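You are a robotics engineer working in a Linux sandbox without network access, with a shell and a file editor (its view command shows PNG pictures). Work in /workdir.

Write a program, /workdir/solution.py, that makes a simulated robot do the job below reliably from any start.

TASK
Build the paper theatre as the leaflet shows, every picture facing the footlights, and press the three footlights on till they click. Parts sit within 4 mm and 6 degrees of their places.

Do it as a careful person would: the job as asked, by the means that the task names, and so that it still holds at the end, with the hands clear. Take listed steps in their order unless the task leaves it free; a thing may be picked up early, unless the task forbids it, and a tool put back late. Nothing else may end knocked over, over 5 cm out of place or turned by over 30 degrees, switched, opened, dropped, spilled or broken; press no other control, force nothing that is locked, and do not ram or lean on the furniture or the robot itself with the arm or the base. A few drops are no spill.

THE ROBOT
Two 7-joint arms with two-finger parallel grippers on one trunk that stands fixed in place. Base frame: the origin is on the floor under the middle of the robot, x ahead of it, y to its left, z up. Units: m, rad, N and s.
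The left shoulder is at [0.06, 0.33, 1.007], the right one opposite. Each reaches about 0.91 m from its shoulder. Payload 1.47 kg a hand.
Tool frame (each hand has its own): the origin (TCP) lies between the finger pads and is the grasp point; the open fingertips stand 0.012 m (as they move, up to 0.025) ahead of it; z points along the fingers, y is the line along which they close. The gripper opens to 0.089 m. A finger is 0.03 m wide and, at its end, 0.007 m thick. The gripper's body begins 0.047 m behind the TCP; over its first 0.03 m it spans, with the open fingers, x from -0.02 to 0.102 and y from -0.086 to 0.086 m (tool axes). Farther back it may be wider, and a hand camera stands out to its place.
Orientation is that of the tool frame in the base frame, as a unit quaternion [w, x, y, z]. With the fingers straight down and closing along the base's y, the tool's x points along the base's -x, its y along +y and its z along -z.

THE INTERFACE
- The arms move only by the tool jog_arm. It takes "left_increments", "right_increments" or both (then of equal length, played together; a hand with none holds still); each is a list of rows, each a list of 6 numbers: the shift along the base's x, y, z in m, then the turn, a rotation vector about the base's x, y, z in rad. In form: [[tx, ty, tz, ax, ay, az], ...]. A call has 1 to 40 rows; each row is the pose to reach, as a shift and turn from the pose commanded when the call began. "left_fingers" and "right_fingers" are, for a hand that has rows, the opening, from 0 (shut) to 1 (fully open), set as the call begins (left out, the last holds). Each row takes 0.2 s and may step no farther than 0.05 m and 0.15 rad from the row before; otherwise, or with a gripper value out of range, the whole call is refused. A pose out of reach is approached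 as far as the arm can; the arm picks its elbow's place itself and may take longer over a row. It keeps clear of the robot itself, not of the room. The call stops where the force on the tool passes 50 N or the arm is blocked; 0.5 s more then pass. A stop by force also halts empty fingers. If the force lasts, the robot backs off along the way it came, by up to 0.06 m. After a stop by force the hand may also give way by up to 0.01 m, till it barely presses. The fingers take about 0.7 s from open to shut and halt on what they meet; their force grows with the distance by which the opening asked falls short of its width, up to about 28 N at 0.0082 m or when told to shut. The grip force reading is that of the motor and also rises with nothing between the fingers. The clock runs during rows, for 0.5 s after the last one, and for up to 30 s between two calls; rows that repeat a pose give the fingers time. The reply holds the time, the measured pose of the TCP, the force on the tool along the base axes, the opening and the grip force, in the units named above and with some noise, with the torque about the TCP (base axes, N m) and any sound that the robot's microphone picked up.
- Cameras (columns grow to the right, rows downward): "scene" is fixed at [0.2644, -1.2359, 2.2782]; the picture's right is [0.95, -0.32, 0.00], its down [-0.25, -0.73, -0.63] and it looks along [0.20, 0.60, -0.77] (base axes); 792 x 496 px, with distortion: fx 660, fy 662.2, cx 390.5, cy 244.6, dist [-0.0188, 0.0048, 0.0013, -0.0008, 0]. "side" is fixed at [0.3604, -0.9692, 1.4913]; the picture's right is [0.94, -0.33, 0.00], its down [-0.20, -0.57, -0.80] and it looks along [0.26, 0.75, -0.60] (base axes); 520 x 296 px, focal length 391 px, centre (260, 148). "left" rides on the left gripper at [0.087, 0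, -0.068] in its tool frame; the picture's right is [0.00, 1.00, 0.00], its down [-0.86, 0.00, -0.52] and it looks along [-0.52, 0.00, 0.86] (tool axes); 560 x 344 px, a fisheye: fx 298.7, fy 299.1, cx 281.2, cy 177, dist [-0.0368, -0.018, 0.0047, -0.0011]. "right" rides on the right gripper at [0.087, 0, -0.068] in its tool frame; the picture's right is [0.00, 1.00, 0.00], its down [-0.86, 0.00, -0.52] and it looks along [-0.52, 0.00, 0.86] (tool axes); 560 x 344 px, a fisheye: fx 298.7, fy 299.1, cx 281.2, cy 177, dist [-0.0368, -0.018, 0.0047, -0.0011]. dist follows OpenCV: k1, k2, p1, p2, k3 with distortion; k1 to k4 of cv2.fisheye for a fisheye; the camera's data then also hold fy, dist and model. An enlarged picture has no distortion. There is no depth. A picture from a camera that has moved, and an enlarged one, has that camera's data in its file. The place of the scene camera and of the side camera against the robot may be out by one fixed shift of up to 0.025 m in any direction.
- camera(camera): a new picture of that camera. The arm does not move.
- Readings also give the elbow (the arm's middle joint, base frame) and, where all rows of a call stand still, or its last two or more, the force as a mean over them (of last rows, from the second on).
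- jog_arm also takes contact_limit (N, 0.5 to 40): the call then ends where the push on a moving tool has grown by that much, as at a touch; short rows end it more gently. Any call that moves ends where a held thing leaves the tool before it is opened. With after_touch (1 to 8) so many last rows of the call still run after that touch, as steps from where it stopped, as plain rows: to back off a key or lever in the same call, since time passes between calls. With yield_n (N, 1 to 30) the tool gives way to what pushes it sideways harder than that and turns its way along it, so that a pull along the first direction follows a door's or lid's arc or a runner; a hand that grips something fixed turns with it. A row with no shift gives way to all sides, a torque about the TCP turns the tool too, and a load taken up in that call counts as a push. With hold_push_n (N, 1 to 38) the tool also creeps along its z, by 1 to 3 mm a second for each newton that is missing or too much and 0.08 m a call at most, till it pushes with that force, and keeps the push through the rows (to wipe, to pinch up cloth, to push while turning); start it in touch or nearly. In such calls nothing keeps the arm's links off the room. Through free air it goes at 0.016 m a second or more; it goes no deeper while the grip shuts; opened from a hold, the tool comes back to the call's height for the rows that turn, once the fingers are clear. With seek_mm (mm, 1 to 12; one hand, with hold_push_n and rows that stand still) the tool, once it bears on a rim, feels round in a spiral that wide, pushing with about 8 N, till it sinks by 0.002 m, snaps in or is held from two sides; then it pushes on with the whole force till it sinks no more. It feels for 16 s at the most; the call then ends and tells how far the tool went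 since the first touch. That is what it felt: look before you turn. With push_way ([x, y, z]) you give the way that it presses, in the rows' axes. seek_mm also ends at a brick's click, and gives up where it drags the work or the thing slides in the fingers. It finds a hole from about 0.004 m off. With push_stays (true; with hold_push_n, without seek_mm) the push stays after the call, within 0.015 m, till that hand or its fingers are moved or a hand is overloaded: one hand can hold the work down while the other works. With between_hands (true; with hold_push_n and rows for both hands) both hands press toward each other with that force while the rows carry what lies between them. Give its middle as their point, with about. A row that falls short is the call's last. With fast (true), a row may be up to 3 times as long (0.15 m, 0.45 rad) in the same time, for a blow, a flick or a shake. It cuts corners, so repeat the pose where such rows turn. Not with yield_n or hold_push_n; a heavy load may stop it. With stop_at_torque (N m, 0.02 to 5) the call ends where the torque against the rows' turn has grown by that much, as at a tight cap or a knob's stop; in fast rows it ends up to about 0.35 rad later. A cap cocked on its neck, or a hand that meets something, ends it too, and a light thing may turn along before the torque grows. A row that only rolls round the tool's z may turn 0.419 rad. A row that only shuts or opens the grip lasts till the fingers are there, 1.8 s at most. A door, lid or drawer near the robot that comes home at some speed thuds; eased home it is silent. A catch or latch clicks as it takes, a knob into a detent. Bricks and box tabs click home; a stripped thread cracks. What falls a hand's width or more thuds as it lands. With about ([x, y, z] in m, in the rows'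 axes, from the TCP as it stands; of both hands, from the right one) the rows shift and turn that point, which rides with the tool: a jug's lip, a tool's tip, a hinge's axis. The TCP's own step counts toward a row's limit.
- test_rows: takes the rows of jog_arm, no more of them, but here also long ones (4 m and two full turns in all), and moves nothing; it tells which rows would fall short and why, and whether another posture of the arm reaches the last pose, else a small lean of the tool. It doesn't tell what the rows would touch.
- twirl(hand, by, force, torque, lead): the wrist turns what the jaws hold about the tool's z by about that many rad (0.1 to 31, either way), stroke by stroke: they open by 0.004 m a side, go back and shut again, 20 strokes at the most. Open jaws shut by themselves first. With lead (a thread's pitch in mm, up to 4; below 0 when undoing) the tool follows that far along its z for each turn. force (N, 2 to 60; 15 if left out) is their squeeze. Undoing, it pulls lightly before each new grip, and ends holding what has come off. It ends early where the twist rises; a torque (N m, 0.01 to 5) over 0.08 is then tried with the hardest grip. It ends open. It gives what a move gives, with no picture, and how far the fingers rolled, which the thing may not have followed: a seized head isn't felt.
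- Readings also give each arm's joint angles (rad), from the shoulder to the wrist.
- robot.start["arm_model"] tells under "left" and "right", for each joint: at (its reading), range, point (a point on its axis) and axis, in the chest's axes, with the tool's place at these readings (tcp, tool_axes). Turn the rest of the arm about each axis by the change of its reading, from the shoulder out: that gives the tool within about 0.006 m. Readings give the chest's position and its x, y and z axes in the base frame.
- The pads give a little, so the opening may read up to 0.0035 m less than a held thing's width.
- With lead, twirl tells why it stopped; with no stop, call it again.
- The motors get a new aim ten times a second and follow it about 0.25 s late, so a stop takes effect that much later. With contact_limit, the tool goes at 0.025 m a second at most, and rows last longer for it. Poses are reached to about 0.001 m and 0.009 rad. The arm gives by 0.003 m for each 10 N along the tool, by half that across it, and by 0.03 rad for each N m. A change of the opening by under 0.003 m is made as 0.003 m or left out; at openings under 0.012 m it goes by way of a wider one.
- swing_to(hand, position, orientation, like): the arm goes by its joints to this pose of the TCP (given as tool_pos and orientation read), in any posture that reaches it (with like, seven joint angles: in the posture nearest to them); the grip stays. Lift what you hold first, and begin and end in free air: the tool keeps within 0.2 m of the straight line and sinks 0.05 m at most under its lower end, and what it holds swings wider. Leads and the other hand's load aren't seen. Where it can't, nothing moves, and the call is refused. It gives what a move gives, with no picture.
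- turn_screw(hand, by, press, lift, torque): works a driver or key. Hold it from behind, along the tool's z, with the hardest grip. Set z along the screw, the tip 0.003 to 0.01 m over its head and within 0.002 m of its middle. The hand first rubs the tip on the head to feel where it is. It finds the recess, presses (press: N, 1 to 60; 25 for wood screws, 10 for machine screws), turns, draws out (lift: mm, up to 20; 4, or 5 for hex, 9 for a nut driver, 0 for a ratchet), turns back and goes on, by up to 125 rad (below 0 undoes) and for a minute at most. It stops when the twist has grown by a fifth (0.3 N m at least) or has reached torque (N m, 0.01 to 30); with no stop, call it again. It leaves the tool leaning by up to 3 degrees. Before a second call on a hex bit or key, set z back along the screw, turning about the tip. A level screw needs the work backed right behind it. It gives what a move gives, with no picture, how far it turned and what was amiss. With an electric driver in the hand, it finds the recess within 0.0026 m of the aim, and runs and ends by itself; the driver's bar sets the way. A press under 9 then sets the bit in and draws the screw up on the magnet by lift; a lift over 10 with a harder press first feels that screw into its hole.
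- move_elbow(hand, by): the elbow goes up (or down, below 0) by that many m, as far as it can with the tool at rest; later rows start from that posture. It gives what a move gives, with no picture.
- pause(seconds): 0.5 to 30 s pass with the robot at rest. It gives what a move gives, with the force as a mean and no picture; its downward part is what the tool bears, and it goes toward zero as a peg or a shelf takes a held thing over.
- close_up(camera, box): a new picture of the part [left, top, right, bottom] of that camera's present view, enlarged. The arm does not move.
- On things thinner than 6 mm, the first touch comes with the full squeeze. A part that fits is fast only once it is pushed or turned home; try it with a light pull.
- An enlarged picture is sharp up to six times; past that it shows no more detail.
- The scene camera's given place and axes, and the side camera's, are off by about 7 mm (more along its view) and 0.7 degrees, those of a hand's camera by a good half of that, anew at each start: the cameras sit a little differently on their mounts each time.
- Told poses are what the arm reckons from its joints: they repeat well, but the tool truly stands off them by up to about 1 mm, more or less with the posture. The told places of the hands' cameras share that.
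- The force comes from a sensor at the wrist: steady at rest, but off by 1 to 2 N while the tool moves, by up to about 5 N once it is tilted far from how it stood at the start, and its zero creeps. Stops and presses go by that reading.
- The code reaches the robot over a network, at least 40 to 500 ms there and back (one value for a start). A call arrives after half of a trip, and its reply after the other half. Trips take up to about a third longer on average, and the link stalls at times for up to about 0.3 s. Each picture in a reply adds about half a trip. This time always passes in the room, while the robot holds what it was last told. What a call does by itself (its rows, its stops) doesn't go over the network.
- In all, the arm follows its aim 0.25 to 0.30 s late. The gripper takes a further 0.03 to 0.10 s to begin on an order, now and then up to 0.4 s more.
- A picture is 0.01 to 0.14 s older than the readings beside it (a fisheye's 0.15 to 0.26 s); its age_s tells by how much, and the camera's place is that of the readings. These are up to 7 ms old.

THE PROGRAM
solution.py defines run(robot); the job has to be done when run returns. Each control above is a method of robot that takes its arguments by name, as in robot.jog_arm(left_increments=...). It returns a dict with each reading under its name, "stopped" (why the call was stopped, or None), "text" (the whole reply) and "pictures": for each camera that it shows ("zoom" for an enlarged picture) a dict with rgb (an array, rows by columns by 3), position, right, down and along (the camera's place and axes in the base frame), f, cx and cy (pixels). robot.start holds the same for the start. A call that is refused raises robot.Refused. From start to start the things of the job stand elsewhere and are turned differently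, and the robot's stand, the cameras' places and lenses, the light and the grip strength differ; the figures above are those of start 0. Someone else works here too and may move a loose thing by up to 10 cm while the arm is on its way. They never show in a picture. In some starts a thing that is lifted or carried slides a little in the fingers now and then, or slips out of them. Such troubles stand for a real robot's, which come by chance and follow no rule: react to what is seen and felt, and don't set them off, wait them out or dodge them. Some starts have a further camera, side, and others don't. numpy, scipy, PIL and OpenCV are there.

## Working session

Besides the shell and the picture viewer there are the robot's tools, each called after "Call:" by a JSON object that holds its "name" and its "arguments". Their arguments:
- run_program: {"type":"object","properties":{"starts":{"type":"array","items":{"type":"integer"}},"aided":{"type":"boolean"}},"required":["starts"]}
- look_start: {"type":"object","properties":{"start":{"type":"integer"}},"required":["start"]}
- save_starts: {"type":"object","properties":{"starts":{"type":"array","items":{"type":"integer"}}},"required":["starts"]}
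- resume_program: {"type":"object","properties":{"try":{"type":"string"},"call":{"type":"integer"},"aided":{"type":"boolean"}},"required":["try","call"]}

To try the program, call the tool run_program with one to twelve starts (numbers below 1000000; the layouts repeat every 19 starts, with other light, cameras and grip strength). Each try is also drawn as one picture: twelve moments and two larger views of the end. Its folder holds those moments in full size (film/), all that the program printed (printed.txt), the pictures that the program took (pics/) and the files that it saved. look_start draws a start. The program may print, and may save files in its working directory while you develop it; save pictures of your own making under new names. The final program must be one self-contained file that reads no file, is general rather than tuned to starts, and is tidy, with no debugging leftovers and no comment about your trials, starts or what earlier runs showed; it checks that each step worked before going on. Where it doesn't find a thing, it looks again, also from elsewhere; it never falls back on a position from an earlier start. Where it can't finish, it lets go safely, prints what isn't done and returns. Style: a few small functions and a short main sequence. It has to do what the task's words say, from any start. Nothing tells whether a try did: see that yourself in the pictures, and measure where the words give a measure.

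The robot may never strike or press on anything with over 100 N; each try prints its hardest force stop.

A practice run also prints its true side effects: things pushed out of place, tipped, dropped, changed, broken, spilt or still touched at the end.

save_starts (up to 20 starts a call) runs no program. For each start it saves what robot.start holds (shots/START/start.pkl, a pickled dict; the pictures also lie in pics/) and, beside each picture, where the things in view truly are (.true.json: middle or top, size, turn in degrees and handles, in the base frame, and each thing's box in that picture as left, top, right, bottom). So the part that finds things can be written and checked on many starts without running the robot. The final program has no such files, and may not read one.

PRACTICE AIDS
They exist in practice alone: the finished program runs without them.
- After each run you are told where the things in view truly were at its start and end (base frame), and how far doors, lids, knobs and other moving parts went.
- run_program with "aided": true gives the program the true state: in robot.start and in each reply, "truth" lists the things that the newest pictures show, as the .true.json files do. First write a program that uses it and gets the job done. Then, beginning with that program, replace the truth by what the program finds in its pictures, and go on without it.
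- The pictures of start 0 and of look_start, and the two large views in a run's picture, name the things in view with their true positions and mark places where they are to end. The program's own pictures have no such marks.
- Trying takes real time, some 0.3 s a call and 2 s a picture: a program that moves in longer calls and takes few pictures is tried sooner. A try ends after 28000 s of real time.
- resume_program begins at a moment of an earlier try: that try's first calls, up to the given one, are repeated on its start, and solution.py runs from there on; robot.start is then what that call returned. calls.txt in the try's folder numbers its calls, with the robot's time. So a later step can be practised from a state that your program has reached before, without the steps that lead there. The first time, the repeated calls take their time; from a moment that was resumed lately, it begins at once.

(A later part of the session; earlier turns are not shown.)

Call:
{"name": "run_program", "arguments": {"starts": [3], "aided": true}}

```text
start 3: the program ran to its end; ended at 6 s after 10 calls; force stops 0; side effects: none; picture: runs/002_start3/film.png
truly, at the start (base frame, m): theatre stage middle [0.662, -0.15, 0.758], turned -85.0 degrees; night sky backdrop middle [0.768, 0.135, 0.814], turned -90.0 degrees; pine cut-out middle [0.71, 0.21, 0.81], turned -90.0 degrees; pine cut-out middle [0.781, -0.502, 0.81], turned -85.0 degrees; cottage cut-out middle [0.644, -0.363, 0.782], turned -85.0 degrees; left oak cut-out middle [0.777, -0.434, 0.809], turned -85.0 degrees; right oak cut-out middle [0.708, 0.063, 0.809], turned -90.0 degrees; deer cut-out middle [0.645, 0.136, 0.785], turned -90.0 degrees; fern cut-out middle [0.645, 0.21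, 0.77], turned -90.0 degrees; fern cut-out middle [0.655, -0.502, 0.77], turned -85.0 degrees; fox cut-out middle [0.645, 0.06, 0.774], turned -90.0 degrees; toadstool cut-out middle [0.65, -0.433, 0.769], turned -85.0 degrees; hare cut-out middle [0.59, 0.21, 0.773], turned -90.0 degrees; left curtain pillar middle [0.708, 0.133, 0.819], turned -90.0 degrees; right curtain pillar middle [0.77, -0.35, 0.819], turned -85.0 degrees; star crest middle [0.59, 0.105, 0.768], turned -90.0 degrees
truly, at the end (base frame, m): theatre stage middle [0.662, -0.15, 0.758], turned -85.0 degrees; night sky backdrop middle [0.768, 0.135, 0.814], turned -90.0 degrees; pine cut-out middle [0.71, 0.21, 0.81], turned -90.0 degrees; pine cut-out middle [0.781, -0.502, 0.81], turned -85.0 degrees; cottage cut-out middle [0.644, -0.363, 0.782], turned -85.0 degrees; left oak cut-out middle [0.777, -0.434, 0.809], turned -85.0 degrees; right oak cut-out middle [0.708, 0.063, 0.809], turned -90.0 degrees; deer cut-out middle [0.645, 0.136, 0.785], turned -90.0 degrees; fern cut-out middle [0.645, 0.21, 0.77], turned -90.0 degrees; fern cut-out middle [0.655, -0.502, 0.77], turned -85.0 degrees; fox cut-out middle [0.645, 0.06, 0.774], turned -90.0 degrees; toadstool cut-out middle [0.65, -0.433, 0.769], turned -85.0 degrees; hare cut-out middle [0.59, 0.21, 0.773], turned -90.0 degrees; left curtain pillar middle [0.708, 0.133, 0.819], turned -90.0 degrees; right curtain pillar middle [0.77, -0.35, 0.819], turned -85.0 degrees; star crest middle [0.59, 0.105, 0.768], turned -90.0 degrees
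 [0.0371, 0.3171, 1.3031]
right_tool_pos: [0.7198, -0.1505, 1.0203]
right_orientation: [0.222, 0.0, 0.975, -0.001]
right_wrist_force: [-0.6, 0.6, 0.1]
right_torque: [-0.06, -0.06, -0.03]
right_grip_width: 0.0888
right_gripper_force: 0.1
right_joint angles: [2.709, -0.625, -2.124, 1.466, -0.841, 0.997, -2.403]
right_elbow: [0.255, -0.3711, 1.2291]
right joints allow a turn about the tool's z of: [5.585, -0.698]
chest position: [0.0, 0.0001, 1.007]
chest axes: [[1.0, 0.0, 0.0], [0.0, 1.0, 0.0], [0.0, 0.0, 1.0]] [] ['stopped', 'text', 'clock', 'left_tool_pos', 'left_orientation', 'left_wrist_force', 'left_torque', 'left_grip_width', 'left_gripper_force', 'left_joint angles', 'left_elbow', 'right_tool_pos', 'right_orientation', 'right_wrist_force', 'right_torque', 'right_grip_width', 'right_gripper_force', 'right_joint angles', 'right_elbow', "right joints allow a turn about the tool's z of", 'chest position', 'chest axes', 'truth', 'pictures']
taken
1.15 times; it has an f, cx and cy of its own {'position': array([ 0.613 , -0.1494,  1.0435]), 'right': array([ 0.0024,  1.    , -0.0018]), 'down': array([5.465e-01, 2.000e-04, 8.375e-01]), 'along': array([ 0.8375, -0.0031, -0.5465]), 'f': 342.5, 'cx': 282.5, 'cy': 284.0, 'age_s': 0.196, 'rgb': (560, 560, 3)}
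2.18 times; it has an f, cx and cy of its own {'position': array([ 0.613 , -0.1494,  1.0435]), 'right': array([ 0.0025,  1.    , -0.0018]), 'down': array([5.465e-01, 1.000e-04, 8.375e-01]), 'along': array([ 0.8375, -0.0031, -0.5465]), 'f': 652.5, 'cx': 538.3, 'cy': 508.9, 'age_s': 0.203, 'rgb': (560, 560, 3)}
2.20 times; it has an f, cx and cy of its own {'position': array([ 0.613 , -0.1495,  1.0435]), 'right': array([ 0.0026,  1.    , -0.0018]), 'down': array([5.466e-01, 1.000e-04, 8.374e-01]), 'along': array([ 0.8374, -0.0032, -0.5466]), 'f': 657.4, 'cx': 27.5, 'cy': 509.4, 'age_s': 0.187, 'rgb': (560, 560, 3)}
2.20 times; it has an f, cx and cy of its own {'position': array([ 0.613 , -0.1494,  1.0435]), 'right': array([ 0.0026,  1.    , -0.0017]), 'down': array([ 0.5466, -0.    ,  0.8374]), 'along': array([ 0.8374, -0.0031, -0.5466]), 'f': 657.8, 'cx': 538.1, 'cy': 61.9, 'age_s': 0.204, 'rgb': (560, 560, 3)}
2.22 times; it has an f, cx and cy of its own {'position': array([ 0.613 , -0.1495,  1.0435]), 'right': array([ 0.0026,  1.    , -0.0017]), 'down': array([ 0.5466, -0.    ,  0.8374]), 'along': array([ 0.8374, -0.0031, -0.5466]), 'f': 663.1, 'cx': 27.4, 'cy': 61.3, 'age_s': 0.197, 'rgb': (560, 560, 3)}
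```

```bash
cd /workdir; ls -R runs | head -80; cat runs/002_start3/calls.txt | cut -c1-200
```

```text
runs:
002_start3

runs/002_start3:
calls.txt
film
film.png
pics
printed.txt
solution.py

runs/002_start3/film:
00_0s.png
01_0s.png
02_0s.png
03_5s.png
04_5s.png
05_5s.png
06_5s.png
07_5s.png
08_5s.png
09_6s.png
10_6s.png
11_6s.png

runs/002_start3/pics:
000_left.json
000_left.png
000_right.json
000_right.png
000_scene.json
000_scene.png
000_side.json
000_side.png
002_right.json
002_right.png
003_zoom.json
003_zoom.png
004_zoom.json
004_zoom.png
005_zoom.json
005_zoom.png
006_zoom.json
006_zoom.png
007_zoom.json
007_zoom.png
008_zoom.json
008_zoom.png
009_zoom.json
009_zoom.png
011_zoom.json
011_zoom.png
1 3.3 s jog_arm
2 3.4 s camera
3 3.7 s close_up
4 3.9 s close_up
5 4.2 s close_up
6 4.4 s close_up
7 4.7 s close_up
8 4.9 s close_up
9 5.2 s close_up
10 5.4 s close_up
```

View /workdir/runs/002_start3/film.png

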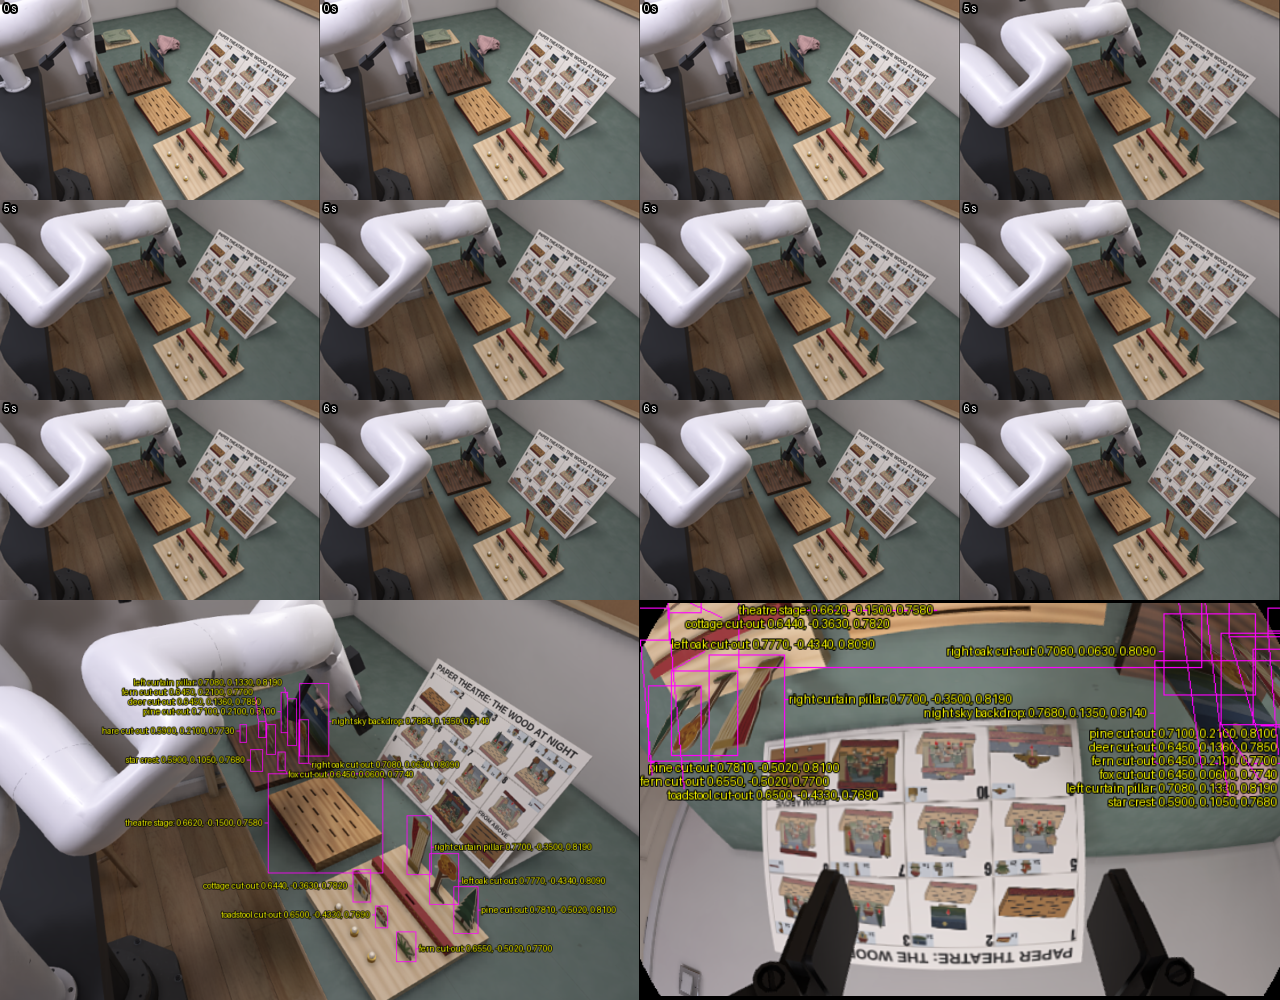

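```bash
cd /workdir; cat > /tmp/g.py <<'E'
import pickle,numpy as np,cv2,json
st=pickle.load(open('shots/3/start.pkl','rb'))
p=st['pictures']['scene']
def ray(p,u,v):
    x=(u-p['cx'])/p['f'];y=(v-p['cy'])/p['f']
    return p['right']*x+p['down']*y+p['along']
A=np.array([0.874,-0.019,0.74]);B=np.array([0.919,-0.43,0.74]);e=(B-A)/np.linalg.norm(B-A)
for (u,v),P in [((1335-792,569-496),A),((1525-792,690-496),B)]:
    r=ray(p,u,v);t=(P-p['position'])@e/(r@e);print(p['position']+t*r)
E
python3 /tmp/g.py
cat > solution.py <<'E'
import numpy as np, pickle, cv2
from scipy.spatial.transform import Rotation as R

def rot(q): return R.from_quat([q[1],q[2],q[3],q[0]])
def proj(p,P):
    d=np.atleast_2d(P)-p['position']; x,y,z=d@p['right'],d@p['down'],d@p['along']
    r=np.hypot(x,y); th=np.arctan2(r,z); k=p['dist']
    t=th*(1+k[0]*th**2+k[1]*th**4+k[2]*th**6+k[3]*th**8)
    return np.c_[p['cx']+p['f']*t*x/r,p['cy']+p['fy']*t*y/r]
def run(robot):
    st=robot.start
    pos={h:np.array(st[h+'_tool_pos']) for h in ('left','right')}
    ori={h:rot(st[h+'_orientation']) for h in ('left','right')}
    def go(h,p,o):
        d=np.array(p)-pos[h]; a=(o*ori[h].inv()).as_rotvec()
        n=int(max(np.linalg.norm(d)/0.04,np.linalg.norm(a)/0.12))+1
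        rows=[list(np.r_[d,a]*(i+1)/n) for i in range(n)]
        r=robot.jog_arm(**{h+'_increments':rows+[rows[-1]]*2})
        pos[h]=np.array(p);ori[h]=o
        return r
    down=rot([0,0,1,0])
    A=np.array([0.874,-0.019,0.74]);B=np.array([0.919,-0.43,0.74]);up=np.array([0.19,0.02,0.225])
    for cols,y in (((0,1),-0.14),((2,3),-0.34)):
        go('right',[0.86,y,1.04],R.from_rotvec([0,-0.55,0])*down)
        p=robot.camera(camera='right')['pictures']['right']
        for i in range(3):
          for j in cols:
            C=[A+(B-A)*(j+a)/4+up*(0.9*(2-i+b)/3) for a in (0,1) for b in (0,1)]
            q=proj(p,C); lo=np.maximum(q.min(0),0);hi=np.minimum(q.max(0),[560,344])
            print(i,j,lo,hi)
            r=robot.close_up(camera='right',box=[int(v) for v in (*lo,*hi)])
            cv2.imwrite(f'panel{i*4+j+1}.png',r['pictures']['zoom']['rgb'][::-1,::-1,::-1])
E
```

```text
[ 1.02313286 -0.00267158  1.01764494]
[ 1.0736041  -0.41307254  0.99854199]
```

Call:
{"name": "run_program", "arguments": {"starts": [3], "aided": true}}

```text
start 3: the program ran to its end; ended at 10 s after 16 calls; force stops 0; side effects: none; picture: runs/003_start3/film.png
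truly, at the start (base frame, m): theatre stage middle [0.662, -0.15, 0.758], turned -85.0 degrees; night sky backdrop middle [0.768, 0.135, 0.814], turned -90.0 degrees; pine cut-out middle [0.71, 0.21, 0.81], turned -90.0 degrees; pine cut-out middle [0.781, -0.502, 0.81], turned -85.0 degrees; cottage cut-out middle [0.644, -0.363, 0.782], turned -85.0 degrees; left oak cut-out middle [0.777, -0.434, 0.809], turned -85.0 degrees; right oak cut-out middle [0.708, 0.063, 0.809], turned -90.0 degrees; deer cut-out middle [0.645, 0.136, 0.785], turned -90.0 degrees; fern cut-out middle [0.645, 0.21, 0.77], turned -90.0 degrees; fern cut-out middle [0.655, -0.502, 0.77], turned -85.0 degrees; fox cut-out middle [0.645, 0.06, 0.774], turned -90.0 degrees; toadstool cut-out middle [0.65, -0.433, 0.769], turned -85.0 degrees; hare cut-out middle [0.59, 0.21, 0.773], turned -90.0 degrees; left curtain pillar middle [0.708, 0.133, 0.819], turned -90.0 degrees; right curtain pillar middle [0.77, -0.35, 0.819], turned -85.0 degrees; star crest middle [0.59, 0.105, 0.768], turned -90.0 degrees
truly, at the end (base frame, m): theatre stage middle [0.662, -0.15, 0.758], turned -85.0 degrees; night sky backdrop middle [0.768, 0.135, 0.814], turned -90.0 degrees; pine cut-out middle [0.71, 0.21, 0.81], turned -90.0 degrees; pine cut-out middle [0.781, -0.502, 0.81], turned -85.0 degrees; cottage cut-out middle [0.644, -0.363, 0.782], turned -85.0 degrees; left oak cut-out middle [0.777, -0.434, 0.809], turned -85.0 degrees; right oak cut-out middle [0.708, 0.063, 0.809], turned -90.0 degrees; deer cut-out middle [0.645, 0.136, 0.785], turned -90.0 degrees; fern cut-out middle [0.645, 0.21, 0.77], turned -90.0 degrees; fern cut-out middle [0.655, -0.502, 0.77], turned -85.0 degrees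; fox cut-out middle [0.645, 0.06, 0.774], turned -90.0 degrees; toadstool cut-out middle [0.65, -0.433, 0.769], turned -85.0 degrees; hare cut-out middle [0.59, 0.21, 0.773], turned -90.0 degrees; left curtain pillar middle [0.708, 0.133, 0.819], turned -90.0 degrees; right curtain pillar middle [0.77, -0.35, 0.819], turned -85.0 degrees; star crest middle [0.59, 0.105, 0.768], turned -90.0 degrees
0 0 [314.62731545 152.91993218] [401.54959308 230.51627829]
0 1 [226.02950036 157.03155677] [317.6779686  233.22514324]
1 0 [309.6968458  77.4784953] [401.54959308 157.03155677]
1 1 [220.31377599  79.25123267] [314.62731545 162.42078037]
2 0 [303.52497947   8.26125325] [397.66593068  79.25123267]
2 1 [217.47364312   8.26125325] [309.6968458   87.47240745]
0 2 [308.30903883 163.70330749] [391.70258831 237.02569288]
0 3 [224.5566271 168.0151642] [311.43130475 239.2407916 ]
1 2 [303.72319829  91.13082424] [391.70258831 168.0151642 ]
1 3 [218.66966782  93.78913277] [308.30903883 172.79025224]
2 2 [298.16714629  22.82721068] [388.65856364  93.78913277]
2 3 [215.4350854   23.98338855] [303.72319829 101.43289599]
```

```bash
cd /workdir; ls runs/003_start3; python3 -c "
from PIL import Image
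for k in range(2):
    W=Image.new('RGB',(560*3,560*2))
    for i in range(6):
        W.paste(Image.open(f'runs/003_start3/panel{k*6+i+1}.png'),((i%3)*560,(i//3)*560))
    W.save(f'v/leaf{k}.png')
"
```

```text
calls.txt
film
film.png
panel1.png
panel10.png
panel11.png
panel12.png
panel2.png
panel3.png
panel4.png
panel5.png
panel6.png
panel7.png
panel8.png
panel9.png
pics
printed.txt
solution.py
```

View /workdir/v/leaf0.png

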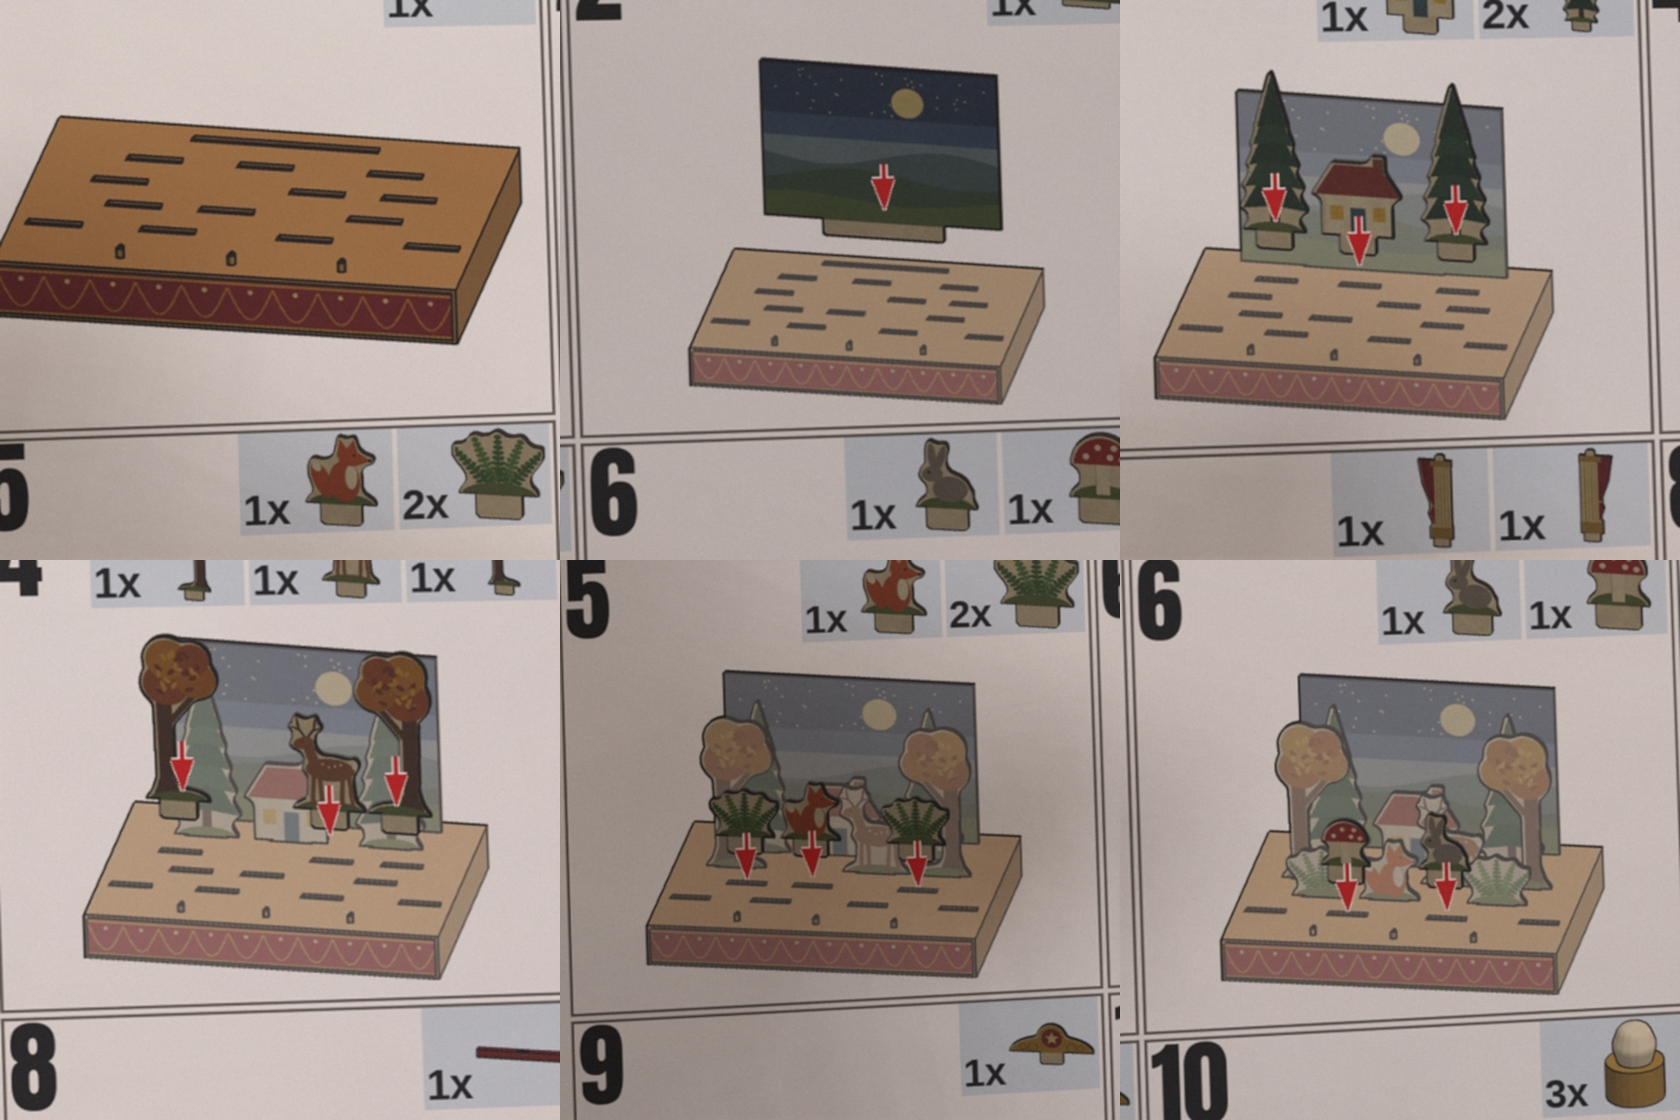

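View /workdir/v/leaf1.png

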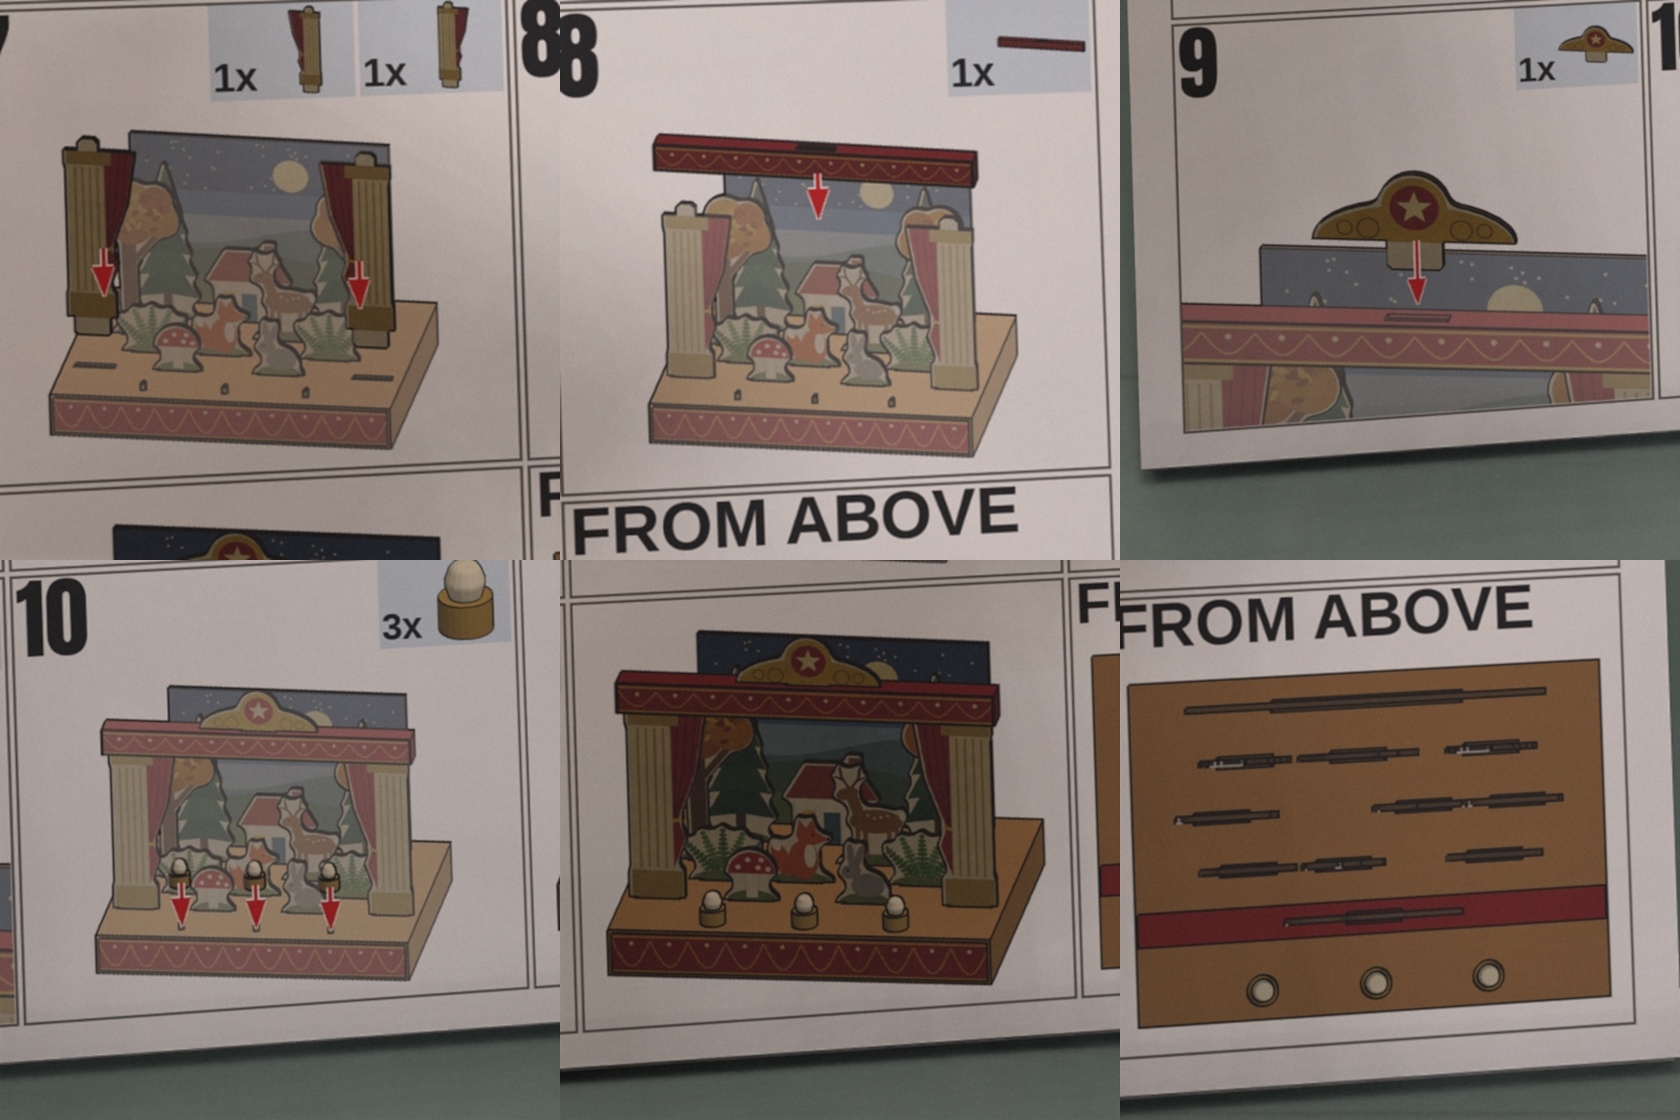

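```bash
cd /workdir; cat > dev.py <<'E'
import numpy as np, cv2, json, pickle
def proj(p,P):
    P=np.asarray(P,float); d=P-np.array(p['position']); x,y,z=d@np.array(p['right']),d@np.array(p['down']),d@np.array(p['along'])
    fy=p.get('fy',p['f']); m=p.get('model')
    if m=='fisheye':
        r=np.hypot(x,y)+1e-12; th=np.arctan2(r,z); k=p['dist']
        t=th*(1+k[0]*th**2+k[1]*th**4+k[2]*th**6+k[3]*th**8); a,b=t*x/r,t*y/r
    else:
        a,b=x/z,y/z
        if m=='radial':
            k=p['dist']; r2=a*a+b*b; s=1+k[0]*r2+k[1]*r2**2+k[4]*r2**3
            a,b=a*s+2*k[2]*a*b+k[3]*(r2+2*a*a), b*s+k[2]*(r2+2*b*b)+2*k[3]*a*b
    return np.stack([p['cx']+p['f']*a,p['cy']+fy*b],-1)
def load(path):
    p=json.load(open(path[:-4]+'.json')); p['rgb']=cv2.imread(path)[:,:,::-1].copy()
    for k in ('position','right','down','along'): p[k]=np.array(p[k])
    return p
def ortho(p,O,ex,ey,w,h,res):
    u,v=np.meshgrid(np.arange(w),np.arange(h))
    P=np.array(O)+res*(u[...,None]*np.array(ex)+v[...,None]*np.array(ey))
    q=proj(p,P).astype(np.float32)
    return cv2.remap(p['rgb'],q[...,0],q[...,1],cv2.INTER_CUBIC)
def save(name,im): cv2.imwrite(name,im[:,:,::-1] if im.ndim==3 else im)
def tile(ims,n):
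    h=max(i.shape[0] for i in ims);w=max(i.shape[1] for i in ims)
    W=np.zeros((h*((len(ims)+n-1)//n),w*n,3),np.uint8)
    for k,i in enumerate(ims):
        if i.ndim==2:i=np.dstack([i]*3)
        W[k//n*h:k//n*h+i.shape[0],k%n*w:k%n*w+i.shape[1]]=i
    return W
E
python3 -c "
from dev import *
ims=[]
for s in range(19):
    p=load(f'shots/{s}/pics/000_scene.png')
    im=ortho(p,[1.05,0.55,0.755],[0,-1,0],[-1,0,0],416,233,0.003)
    cv2.putText(im,str(s),(5,20),0,0.7,(255,255,0),2)
    for y in (0.33,-0.33): cv2.circle(im,(int((0.55-y)/0.003),int(0.99/0.003)),int(0.72/0.003),(0,255,255),1)
    ims.append(im)
save('v/a.png',tile(ims,4))
"
```

```text
(no output)
```

View /workdir/v/a.png

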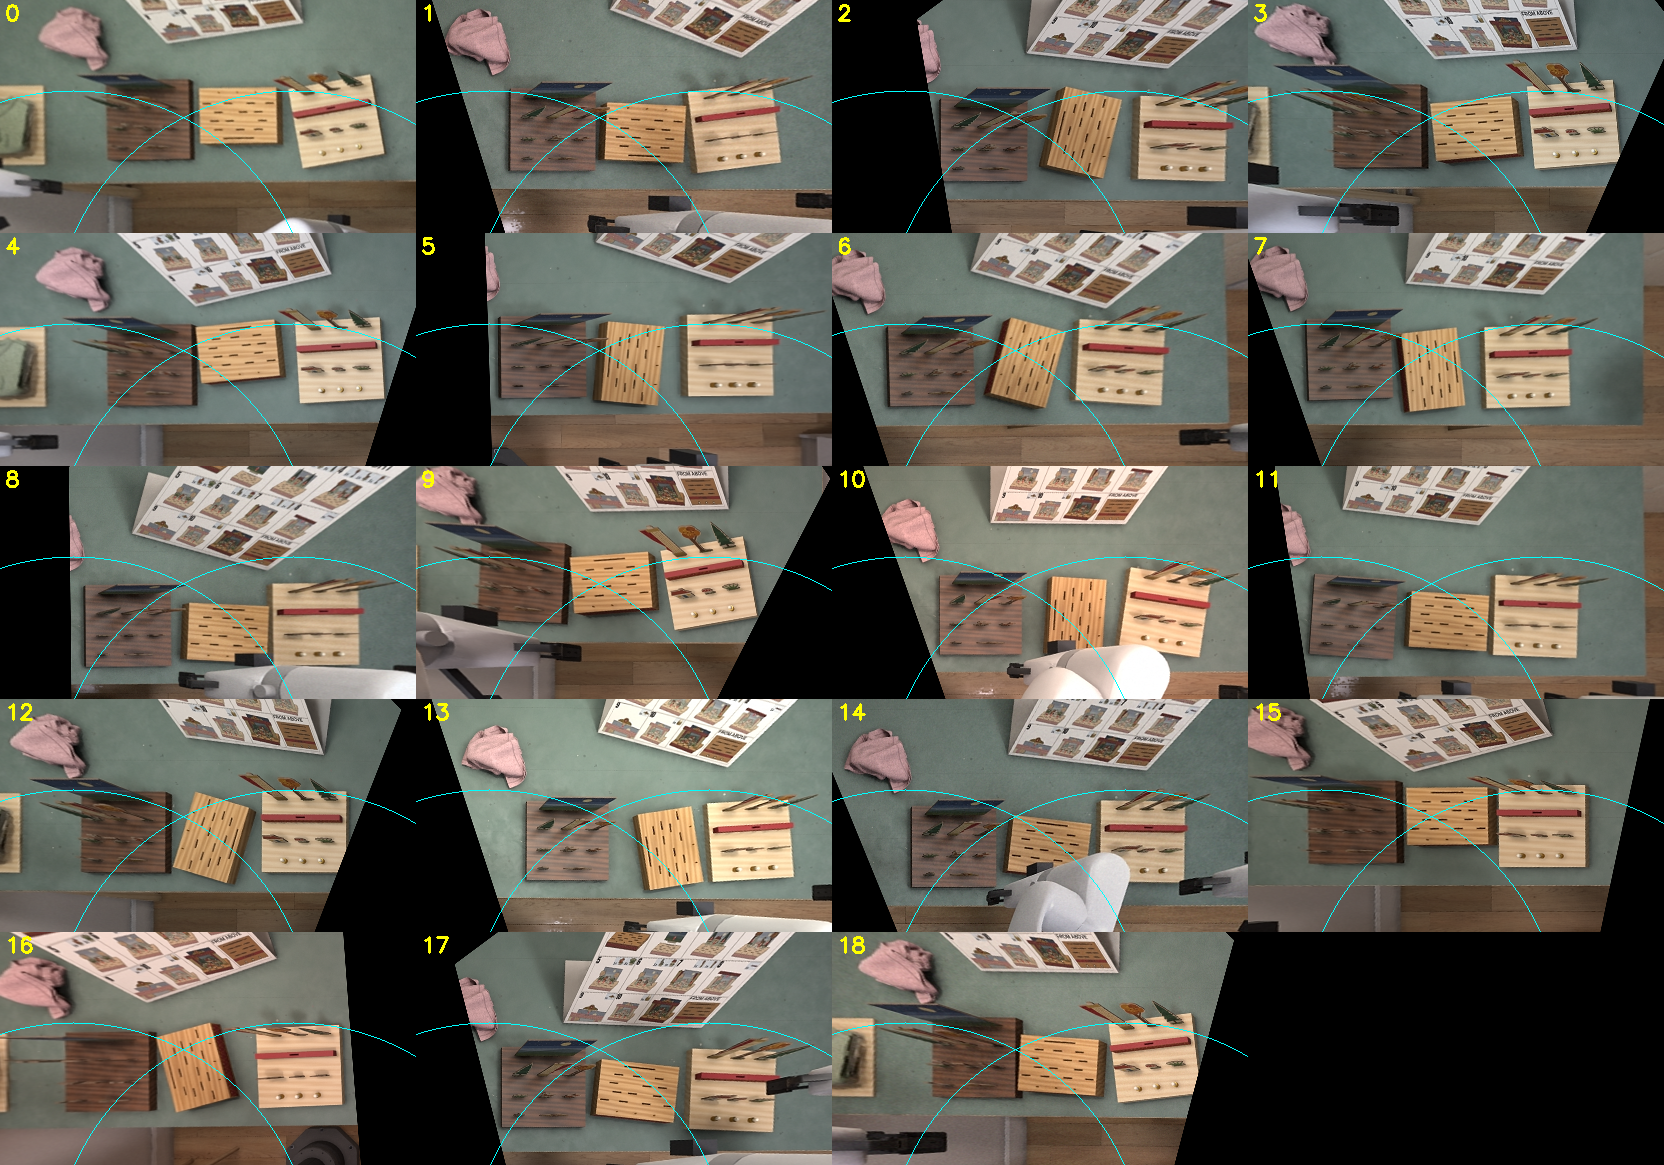

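```bash
cd /workdir; cat > xlib.py <<'E'
import numpy as np, pickle, cv2
from scipy.spatial.transform import Rotation as R
def rot(q): return R.from_quat([q[1],q[2],q[3],q[0]])
def proj(p,P):
    d=np.atleast_2d(P)-p['position']; x,y,z=d@p['right'],d@p['down'],d@p['along']
    if p.get('model')!='fisheye': return np.c_[p['cx']+p['f']*x/z,p['cy']+p['f']*y/z]
    r=np.hypot(x,y); th=np.arctan2(r,z); k=p['dist']
    t=th*(1+k[0]*th**2+k[1]*th**4+k[2]*th**6+k[3]*th**8)
    return np.c_[p['cx']+p['f']*t*x/r,p['cy']+p['fy']*t*y/r]
DOWN=rot([0,0,1,0])
def Rx(a): return R.from_rotvec([np.radians(a),0,0])
def Ry(a): return R.from_rotvec([0,np.radians(a),0])
def Rz(a): return R.from_rotvec([0,0,np.radians(a)])
class X:
    def __init__(s,robot):
        s.r=robot; st=robot.start; s.last=st
        s.pos={h:np.array(st[h+'_tool_pos']) for h in ('left','right')}
        s.ori={h:rot(st[h+'_orientation']) for h in ('left','right')}
        s.pics={}; s.cam={}
    def go(s,h,p=None,o=None,f=None,v=0.04,hold=1,say=True,**kw):
        p=s.pos[h] if p is None else np.array(p,float); o=s.ori[h] if o is None else o
        d=p-s.pos[h]; a=(o*s.ori[h].inv()).as_rotvec()
        n=int(max(np.linalg.norm(d)/v,np.linalg.norm(a)/0.13))+1
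        rows=[[float(x) for x in np.r_[d,a]*(i+1)/n] for i in range(n)]
        if f is not None: kw[h+'_fingers']=f
        r=s.last=s.r.jog_arm(**{h+'_increments':rows+[rows[-1]]*hold},**kw)
        s.pos[h]=p;s.ori[h]=o
        e=np.array(r[h+'_tool_pos'])-p; ea=(rot(r[h+'_orientation'])*o.inv()).as_rotvec()
        if say: print(h,'t',r['clock'],np.round(p,4),'err',np.round(e*1000,1),np.round(np.degrees(ea),1),'F',r[h+'_wrist_force'],r[h+'_torque'],'w',r[h+'_grip_width'],r[h+'_gripper_force'],'q',r[h+'_joint angles'],r['stopped'])
        if r['stopped'] or np.linalg.norm(e)>0.008: s.sync(h); print(r['text'].split('clock')[0], r['text'].split('chest axes')[1][50:])
        return r
    def sync(s,h):
        s.pos[h]=np.array(s.last[h+'_tool_pos']); s.ori[h]=rot(s.last[h+'_orientation'])
    def swing(s,h,p,o,like=None):
        q=o.as_quat(); kw={} if like is None else {'like':[float(v) for v in like]}
        r=s.last=s.r.swing_to(hand=h,position=[float(v) for v in p],orientation=[float(q[i]) for i in (3,0,1,2)],**kw)
        s.sync(h); print('swing',h,r['clock'],r[h+'_tool_pos'],r[h+'_joint angles'],r['stopped'])
    def snap(s,h,name=None):
        r=s.r.camera(camera=h); p=s.cam[h]=r['pictures'][h]; s.truth=r.get('truth')
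        if name: s.keep(name,p,r)
        return p
    def keep(s,name,p,r):
        p=dict(p); p['read']={k:v for k,v in s.last.items() if k not in('pictures','text','truth')}; p['truth']=r.get('truth')
        pickle.dump(p,open(name+'.pkl','wb'))
    def zoom(s,h,P,half,name):
        c=s.cam[h]; H,W=c['rgb'].shape[:2]; q=proj(c,P)[0]
        q=np.clip(q,half,[W-half,H-half])
        r=s.r.close_up(camera=h,box=[int(q[0]-half),int(q[1]-half),int(q[0]+half),int(q[1]+half)])
        s.keep(name,r['pictures']['zoom'],r); return r['pictures']['zoom']
    def aim(s,h,P,dist,o):
        cam=np.array(P)-dist*o.apply([-0.517,0,0.856])
        return s.go(h,cam-o.apply([0.087,0,-0.068]),o,hold=2)
E
cat > e.py <<'E'
def run(robot):
    x=X(robot)
    S=np.array([0.619,-0.046,0.77])
    x.go('left',[0.4,0.35,1.05])
    x.go('right',[0.45,-0.15,1.02],Rz(90)*DOWN)
    x.aim('right',S,0.2,Rz(180)*Ry(31)*DOWN)
    x.snap('right','st')
    x.zoom('right',S,170,'stz')
    for i,dx in enumerate((0.055,0,-0.055)):
        for j,dy in enumerate((0.075,0,-0.075)):
            x.zoom('right',S+Rz(-4).apply([dx,dy,0]),62,f'st{i}{j}')
    x.zoom('right',S+Rz(-4).apply([-0.01,0.014,0]),28,f'slot')
    x.zoom('right',S+Rz(-4).apply([-0.068,0.0,0]),28,f'pin')
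    x.go('right',[0.45,-0.15,1.02],Rz(90)*DOWN)
    x.go('right',[0.47,-0.046,0.83],Ry(-25)*DOWN)
    x.snap('right','stf')
    x.zoom('right',S+Rz(-4).apply([-0.068,0.0,0]),28,f'pin2')
    x.zoom('right',S+Rz(-4).apply([-0.036,0.036,0]),28,f'slot2')
    x.go('right',[0.40,-0.31,0.87],Ry(-35)*DOWN)
    x.go('right',[0.41,-0.31,0.83],Ry(-35)*DOWN)
    x.snap('right','rack')
    x.zoom('right',[0.53,-0.31,0.77],40,f'lamp')
    x.zoom('right',[0.6,-0.31,0.79],170,f'rackz')
    print(x.truth)
E
cat xlib.py e.py > solution.py; grep -A17 "START 11" all.txt
```

```text
START 11 [0.4364, 0.1543, 0.9943] [0.4382, -0.1476, 1.0185] [-0.0001, -0.0001, 1.0069] [1.0, 0.0004, 0.0] ['scene', 'right', 'left', 'side'] [0.5542 0.5338 1.6516] (496, 792, 3)
    theatre stage [0.619, -0.046, 0.758] [0.23, 0.164, 0.036] -94.0 0 [0.74, 0.776]
    night sky backdrop [0.726, 0.226, 0.814] [0.176, 0.003, 0.138] -94.0 2 [0.745, 0.883]
    pine cut-out [0.673, 0.305, 0.81] [0.045, 0.003, 0.129] -94.0 0 [0.746, 0.874]
    pine cut-out [0.725, -0.399, 0.81] [0.045, 0.003, 0.129] -92.0 0 [0.746, 0.874]
    cottage cut-out [0.606, -0.244, 0.782] [0.059, 0.003, 0.073] -92.0 0 [0.745, 0.818]
    left oak cut-out [0.729, -0.331, 0.809] [0.05, 0.003, 0.128] -92.0 2 [0.745, 0.873]
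    right oak cut-out [0.661, 0.158, 0.809] [0.05, 0.003, 0.128] -94.0 2 [0.745, 0.873]
    deer cut-out [0.603, 0.235, 0.785] [0.048, 0.003, 0.079] -94.0 0 [0.746, 0.825]
    fern cut-out [0.608, 0.309, 0.77] [0.047, 0.003, 0.049] -94.0 0 [0.746, 0.795]
    fern cut-out [0.6, -0.384, 0.77] [0.047, 0.003, 0.049] -92.0 0 [0.746, 0.795]
    fox cut-out [0.598, 0.16, 0.774] [0.041, 0.003, 0.057] -94.0 0 [0.745, 0.802]
    toadstool cut-out [0.603, -0.314, 0.769] [0.033, 0.003, 0.047] -92.0 0 [0.745, 0.792]
    hare cut-out [0.554, 0.313, 0.773] [0.035, 0.003, 0.055] -94.0 0 [0.745, 0.8]
    left curtain pillar [0.666, 0.228, 0.819] [0.048, 0.003, 0.147] -94.0 2 [0.746, 0.892]
    right curtain pillar [0.733, -0.246, 0.819] [0.048, 0.003, 0.147] -92.0 2 [0.746, 0.892]
    star crest [0.546, 0.209, 0.768] [0.087, 0.003, 0.045] -94.0 0 [0.746, 0.79]
START 12 [0.4413, 0.1401, 1.0602] [0.3325, -0.6234, 1.0327] [-0.0001, 0.0, 1.0069] [1.0, 0.0004, 0.0] ['scene', 'right', 'left', 'side'] [ 0.3644 -0.8347  1.591 ] (496, 792, 3)
```

Call:
{"name": "run_program", "arguments": {"starts": [11], "aided": true}}

```text
start 11: the program ran to its end; ended at 16 s after 26 calls; force stops 0; side effects: none; picture: runs/004_start11/film.png
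truly, at the start (base frame, m): theatre stage middle [0.619, -0.046, 0.758], turned -94.0 degrees; night sky backdrop middle [0.726, 0.226, 0.814], turned -94.0 degrees; pine cut-out middle [0.673, 0.305, 0.81], turned -94.0 degrees; pine cut-out middle [0.725, -0.399, 0.81], turned -92.0 degrees; cottage cut-out middle [0.606, -0.244, 0.782], turned -92.0 degrees; left oak cut-out middle [0.729, -0.331, 0.809], turned -92.0 degrees; right oak cut-out middle [0.661, 0.158, 0.809], turned -94.0 degrees; deer cut-out middle [0.603, 0.235, 0.785], turned -94.0 degrees; fern cut-out middle [0.608, 0.309, 0.77], turned -94.0 degrees; fern cut-out middle [0.6, -0.384, 0.77], turned -92.0 degrees; fox cut-out middle [0.598, 0.16, 0.774], turned -94.0 degrees; toadstool cut-out middle [0.603, -0.314, 0.769], turned -92.0 degrees; hare cut-out middle [0.554, 0.313, 0.773], turned -94.0 degrees; left curtain pillar middle [0.666, 0.228, 0.819], turned -94.0 degrees; right curtain pillar middle [0.733, -0.246, 0.819], turned -92.0 degrees; star crest middle [0.546, 0.209, 0.768], turned -94.0 degrees
truly, at the end (base frame, m): theatre stage middle [0.619, -0.046, 0.758], turned -94.0 degrees; night sky backdrop middle [0.726, 0.226, 0.814], turned -94.0 degrees; pine cut-out middle [0.673, 0.305, 0.81], turned -94.0 degrees; pine cut-out middle [0.725, -0.399, 0.81], turned -92.0 degrees; cottage cut-out middle [0.606, -0.244, 0.782], turned -92.0 degrees; left oak cut-out middle [0.729, -0.331, 0.809], turned -92.0 degrees; right oak cut-out middle [0.661, 0.158, 0.809], turned -94.0 degrees; deer cut-out middle [0.603, 0.235, 0.785], turned -94.0 degrees; fern cut-out middle [0.608, 0.309, 0.77], turned -94.0 degrees; fern cut-out middle [0.6, -0.384, 0.77], turned -92.0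 degrees; fox cut-out middle [0.598, 0.16, 0.774], turned -94.0 degrees; toadstool cut-out middle [0.603, -0.314, 0.769], turned -92.0 degrees; hare cut-out middle [0.554, 0.313, 0.773], turned -94.0 degrees; left curtain pillar middle [0.666, 0.228, 0.819], turned -94.0 degrees; right curtain pillar middle [0.733, -0.246, 0.819], turned -92.0 degrees; star crest middle [0.546, 0.209, 0.768], turned -94.0 degrees
] err [-2.2 -0.7 -0.6] [ 5.6  0.1 -7.7] F [0.0, 0.3, 0.1] [-0.03, 0.1, 0.01] w 0.0887 0.0 q [1.119, -1.592, -1.557, 2.997, -2.077, 1.26, -1.925] None
[{'name': 'theatre stage', 'centre': [0.619, -0.046, 0.758], 'size': [0.23, 0.164, 0.036], 'yaw': -94.0, 'tilt': 0, 'foot_top_z': [0.74, 0.776]}, {'name': 'night sky backdrop', 'centre': [0.726, 0.226, 0.814], 'size': [0.176, 0.003, 0.138], 'yaw': -94.0, 'tilt': 2, 'foot_top_z': [0.745, 0.883]}, {'name': 'pine cut-out', 'centre': [0.673, 0.305, 0.81], 'size': [0.045, 0.003, 0.129], 'yaw': -94.0, 'tilt': 0, 'foot_top_z': [0.746, 0.874]}, {'name': 'pine cut-out', 'centre': [0.725, -0.399, 0.81], 'size': [0.045, 0.003, 0.129], 'yaw': -92.0, 'tilt': 0, 'foot_top_z': [0.746, 0.874]}, {'name': 'cottage cut-out', 'centre': [0.606, -0.244, 0.782], 'size': [0.059, 0.003, 0.073], 'yaw': -92.0, 'tilt': 0, 'foot_top_z': [0.745, 0.818]}, {'name': 'left oak cut-out', 'centre': [0.729, -0.331, 0.809], 'size': [0.05, 0.003, 0.128], 'yaw': -92.0, 'tilt': 2, 'foot_top_z': [0.745, 0.873]}, {'name': 'right oak cut-out', 'centre': [0.661, 0.158, 0.809], 'size': [0.05, 0.003, 0.128], 'yaw': -94.0, 'tilt': 2, 'foot_top_z': [0.745, 0.873]}, {'name': 'deer cut-out', 'centre': [0.603, 0.235, 0.785], 'size': [0.048, 0.003, 0.079], 'yaw': -94.0, 'tilt': 0, 'foot_top_z': [0.746, 0.825]}, {'name': 'fern cut-out', 'centre': [0.608, 0.309, 0.77],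 'size': [0.047, 0.003, 0.049], 'yaw': -94.0, 'tilt': 0, 'foot_top_z': [0.746, 0.795]}, {'name': 'fern cut-out', 'centre': [0.6, -0.384, 0.77], 'size': [0.047, 0.003, 0.049], 'yaw': -92.0, 'tilt': 0, 'foot_top_z': [0.746, 0.795]}, {'name': 'fox cut-out', 'centre': [0.598, 0.16, 0.774], 'size': [0.041, 0.003, 0.057], 'yaw': -94.0, 'tilt': 0, 'foot_top_z': [0.745, 0.802]}, {'name': 'toadstool cut-out', 'centre': [0.603, -0.314, 0.769], 'size': [0.033, 0.003, 0.047], 'yaw': -92.0, 'tilt': 0, 'foot_top_z': [0.745, 0.792]}, {'name': 'hare cut-out', 'centre': [0.554, 0.313, 0.773], 'size': [0.035, 0.003, 0.055], 'yaw': -94.0, 'tilt': 0, 'foot_top_z': [0.745, 0.8]}, {'name': 'left curtain pillar', 'centre': [0.666, 0.228, 0.819], 'size': [0.048, 0.003, 0.147], 'yaw': -94.0, 'tilt': 2, 'foot_top_z': [0.746, 0.892]}, {'name': 'right curtain pillar', 'centre': [0.733, -0.246, 0.819], 'size': [0.048, 0.003, 0.147], 'yaw': -92.0, 'tilt': 2, 'foot_top_z': [0.746, 0.892]}, {'name': 'star crest', 'centre': [0.546, 0.209, 0.768], 'size': [0.087, 0.003, 0.045], 'yaw': -94.0, 'tilt': 0, 'foot_top_z': [0.746, 0.79]}]
```

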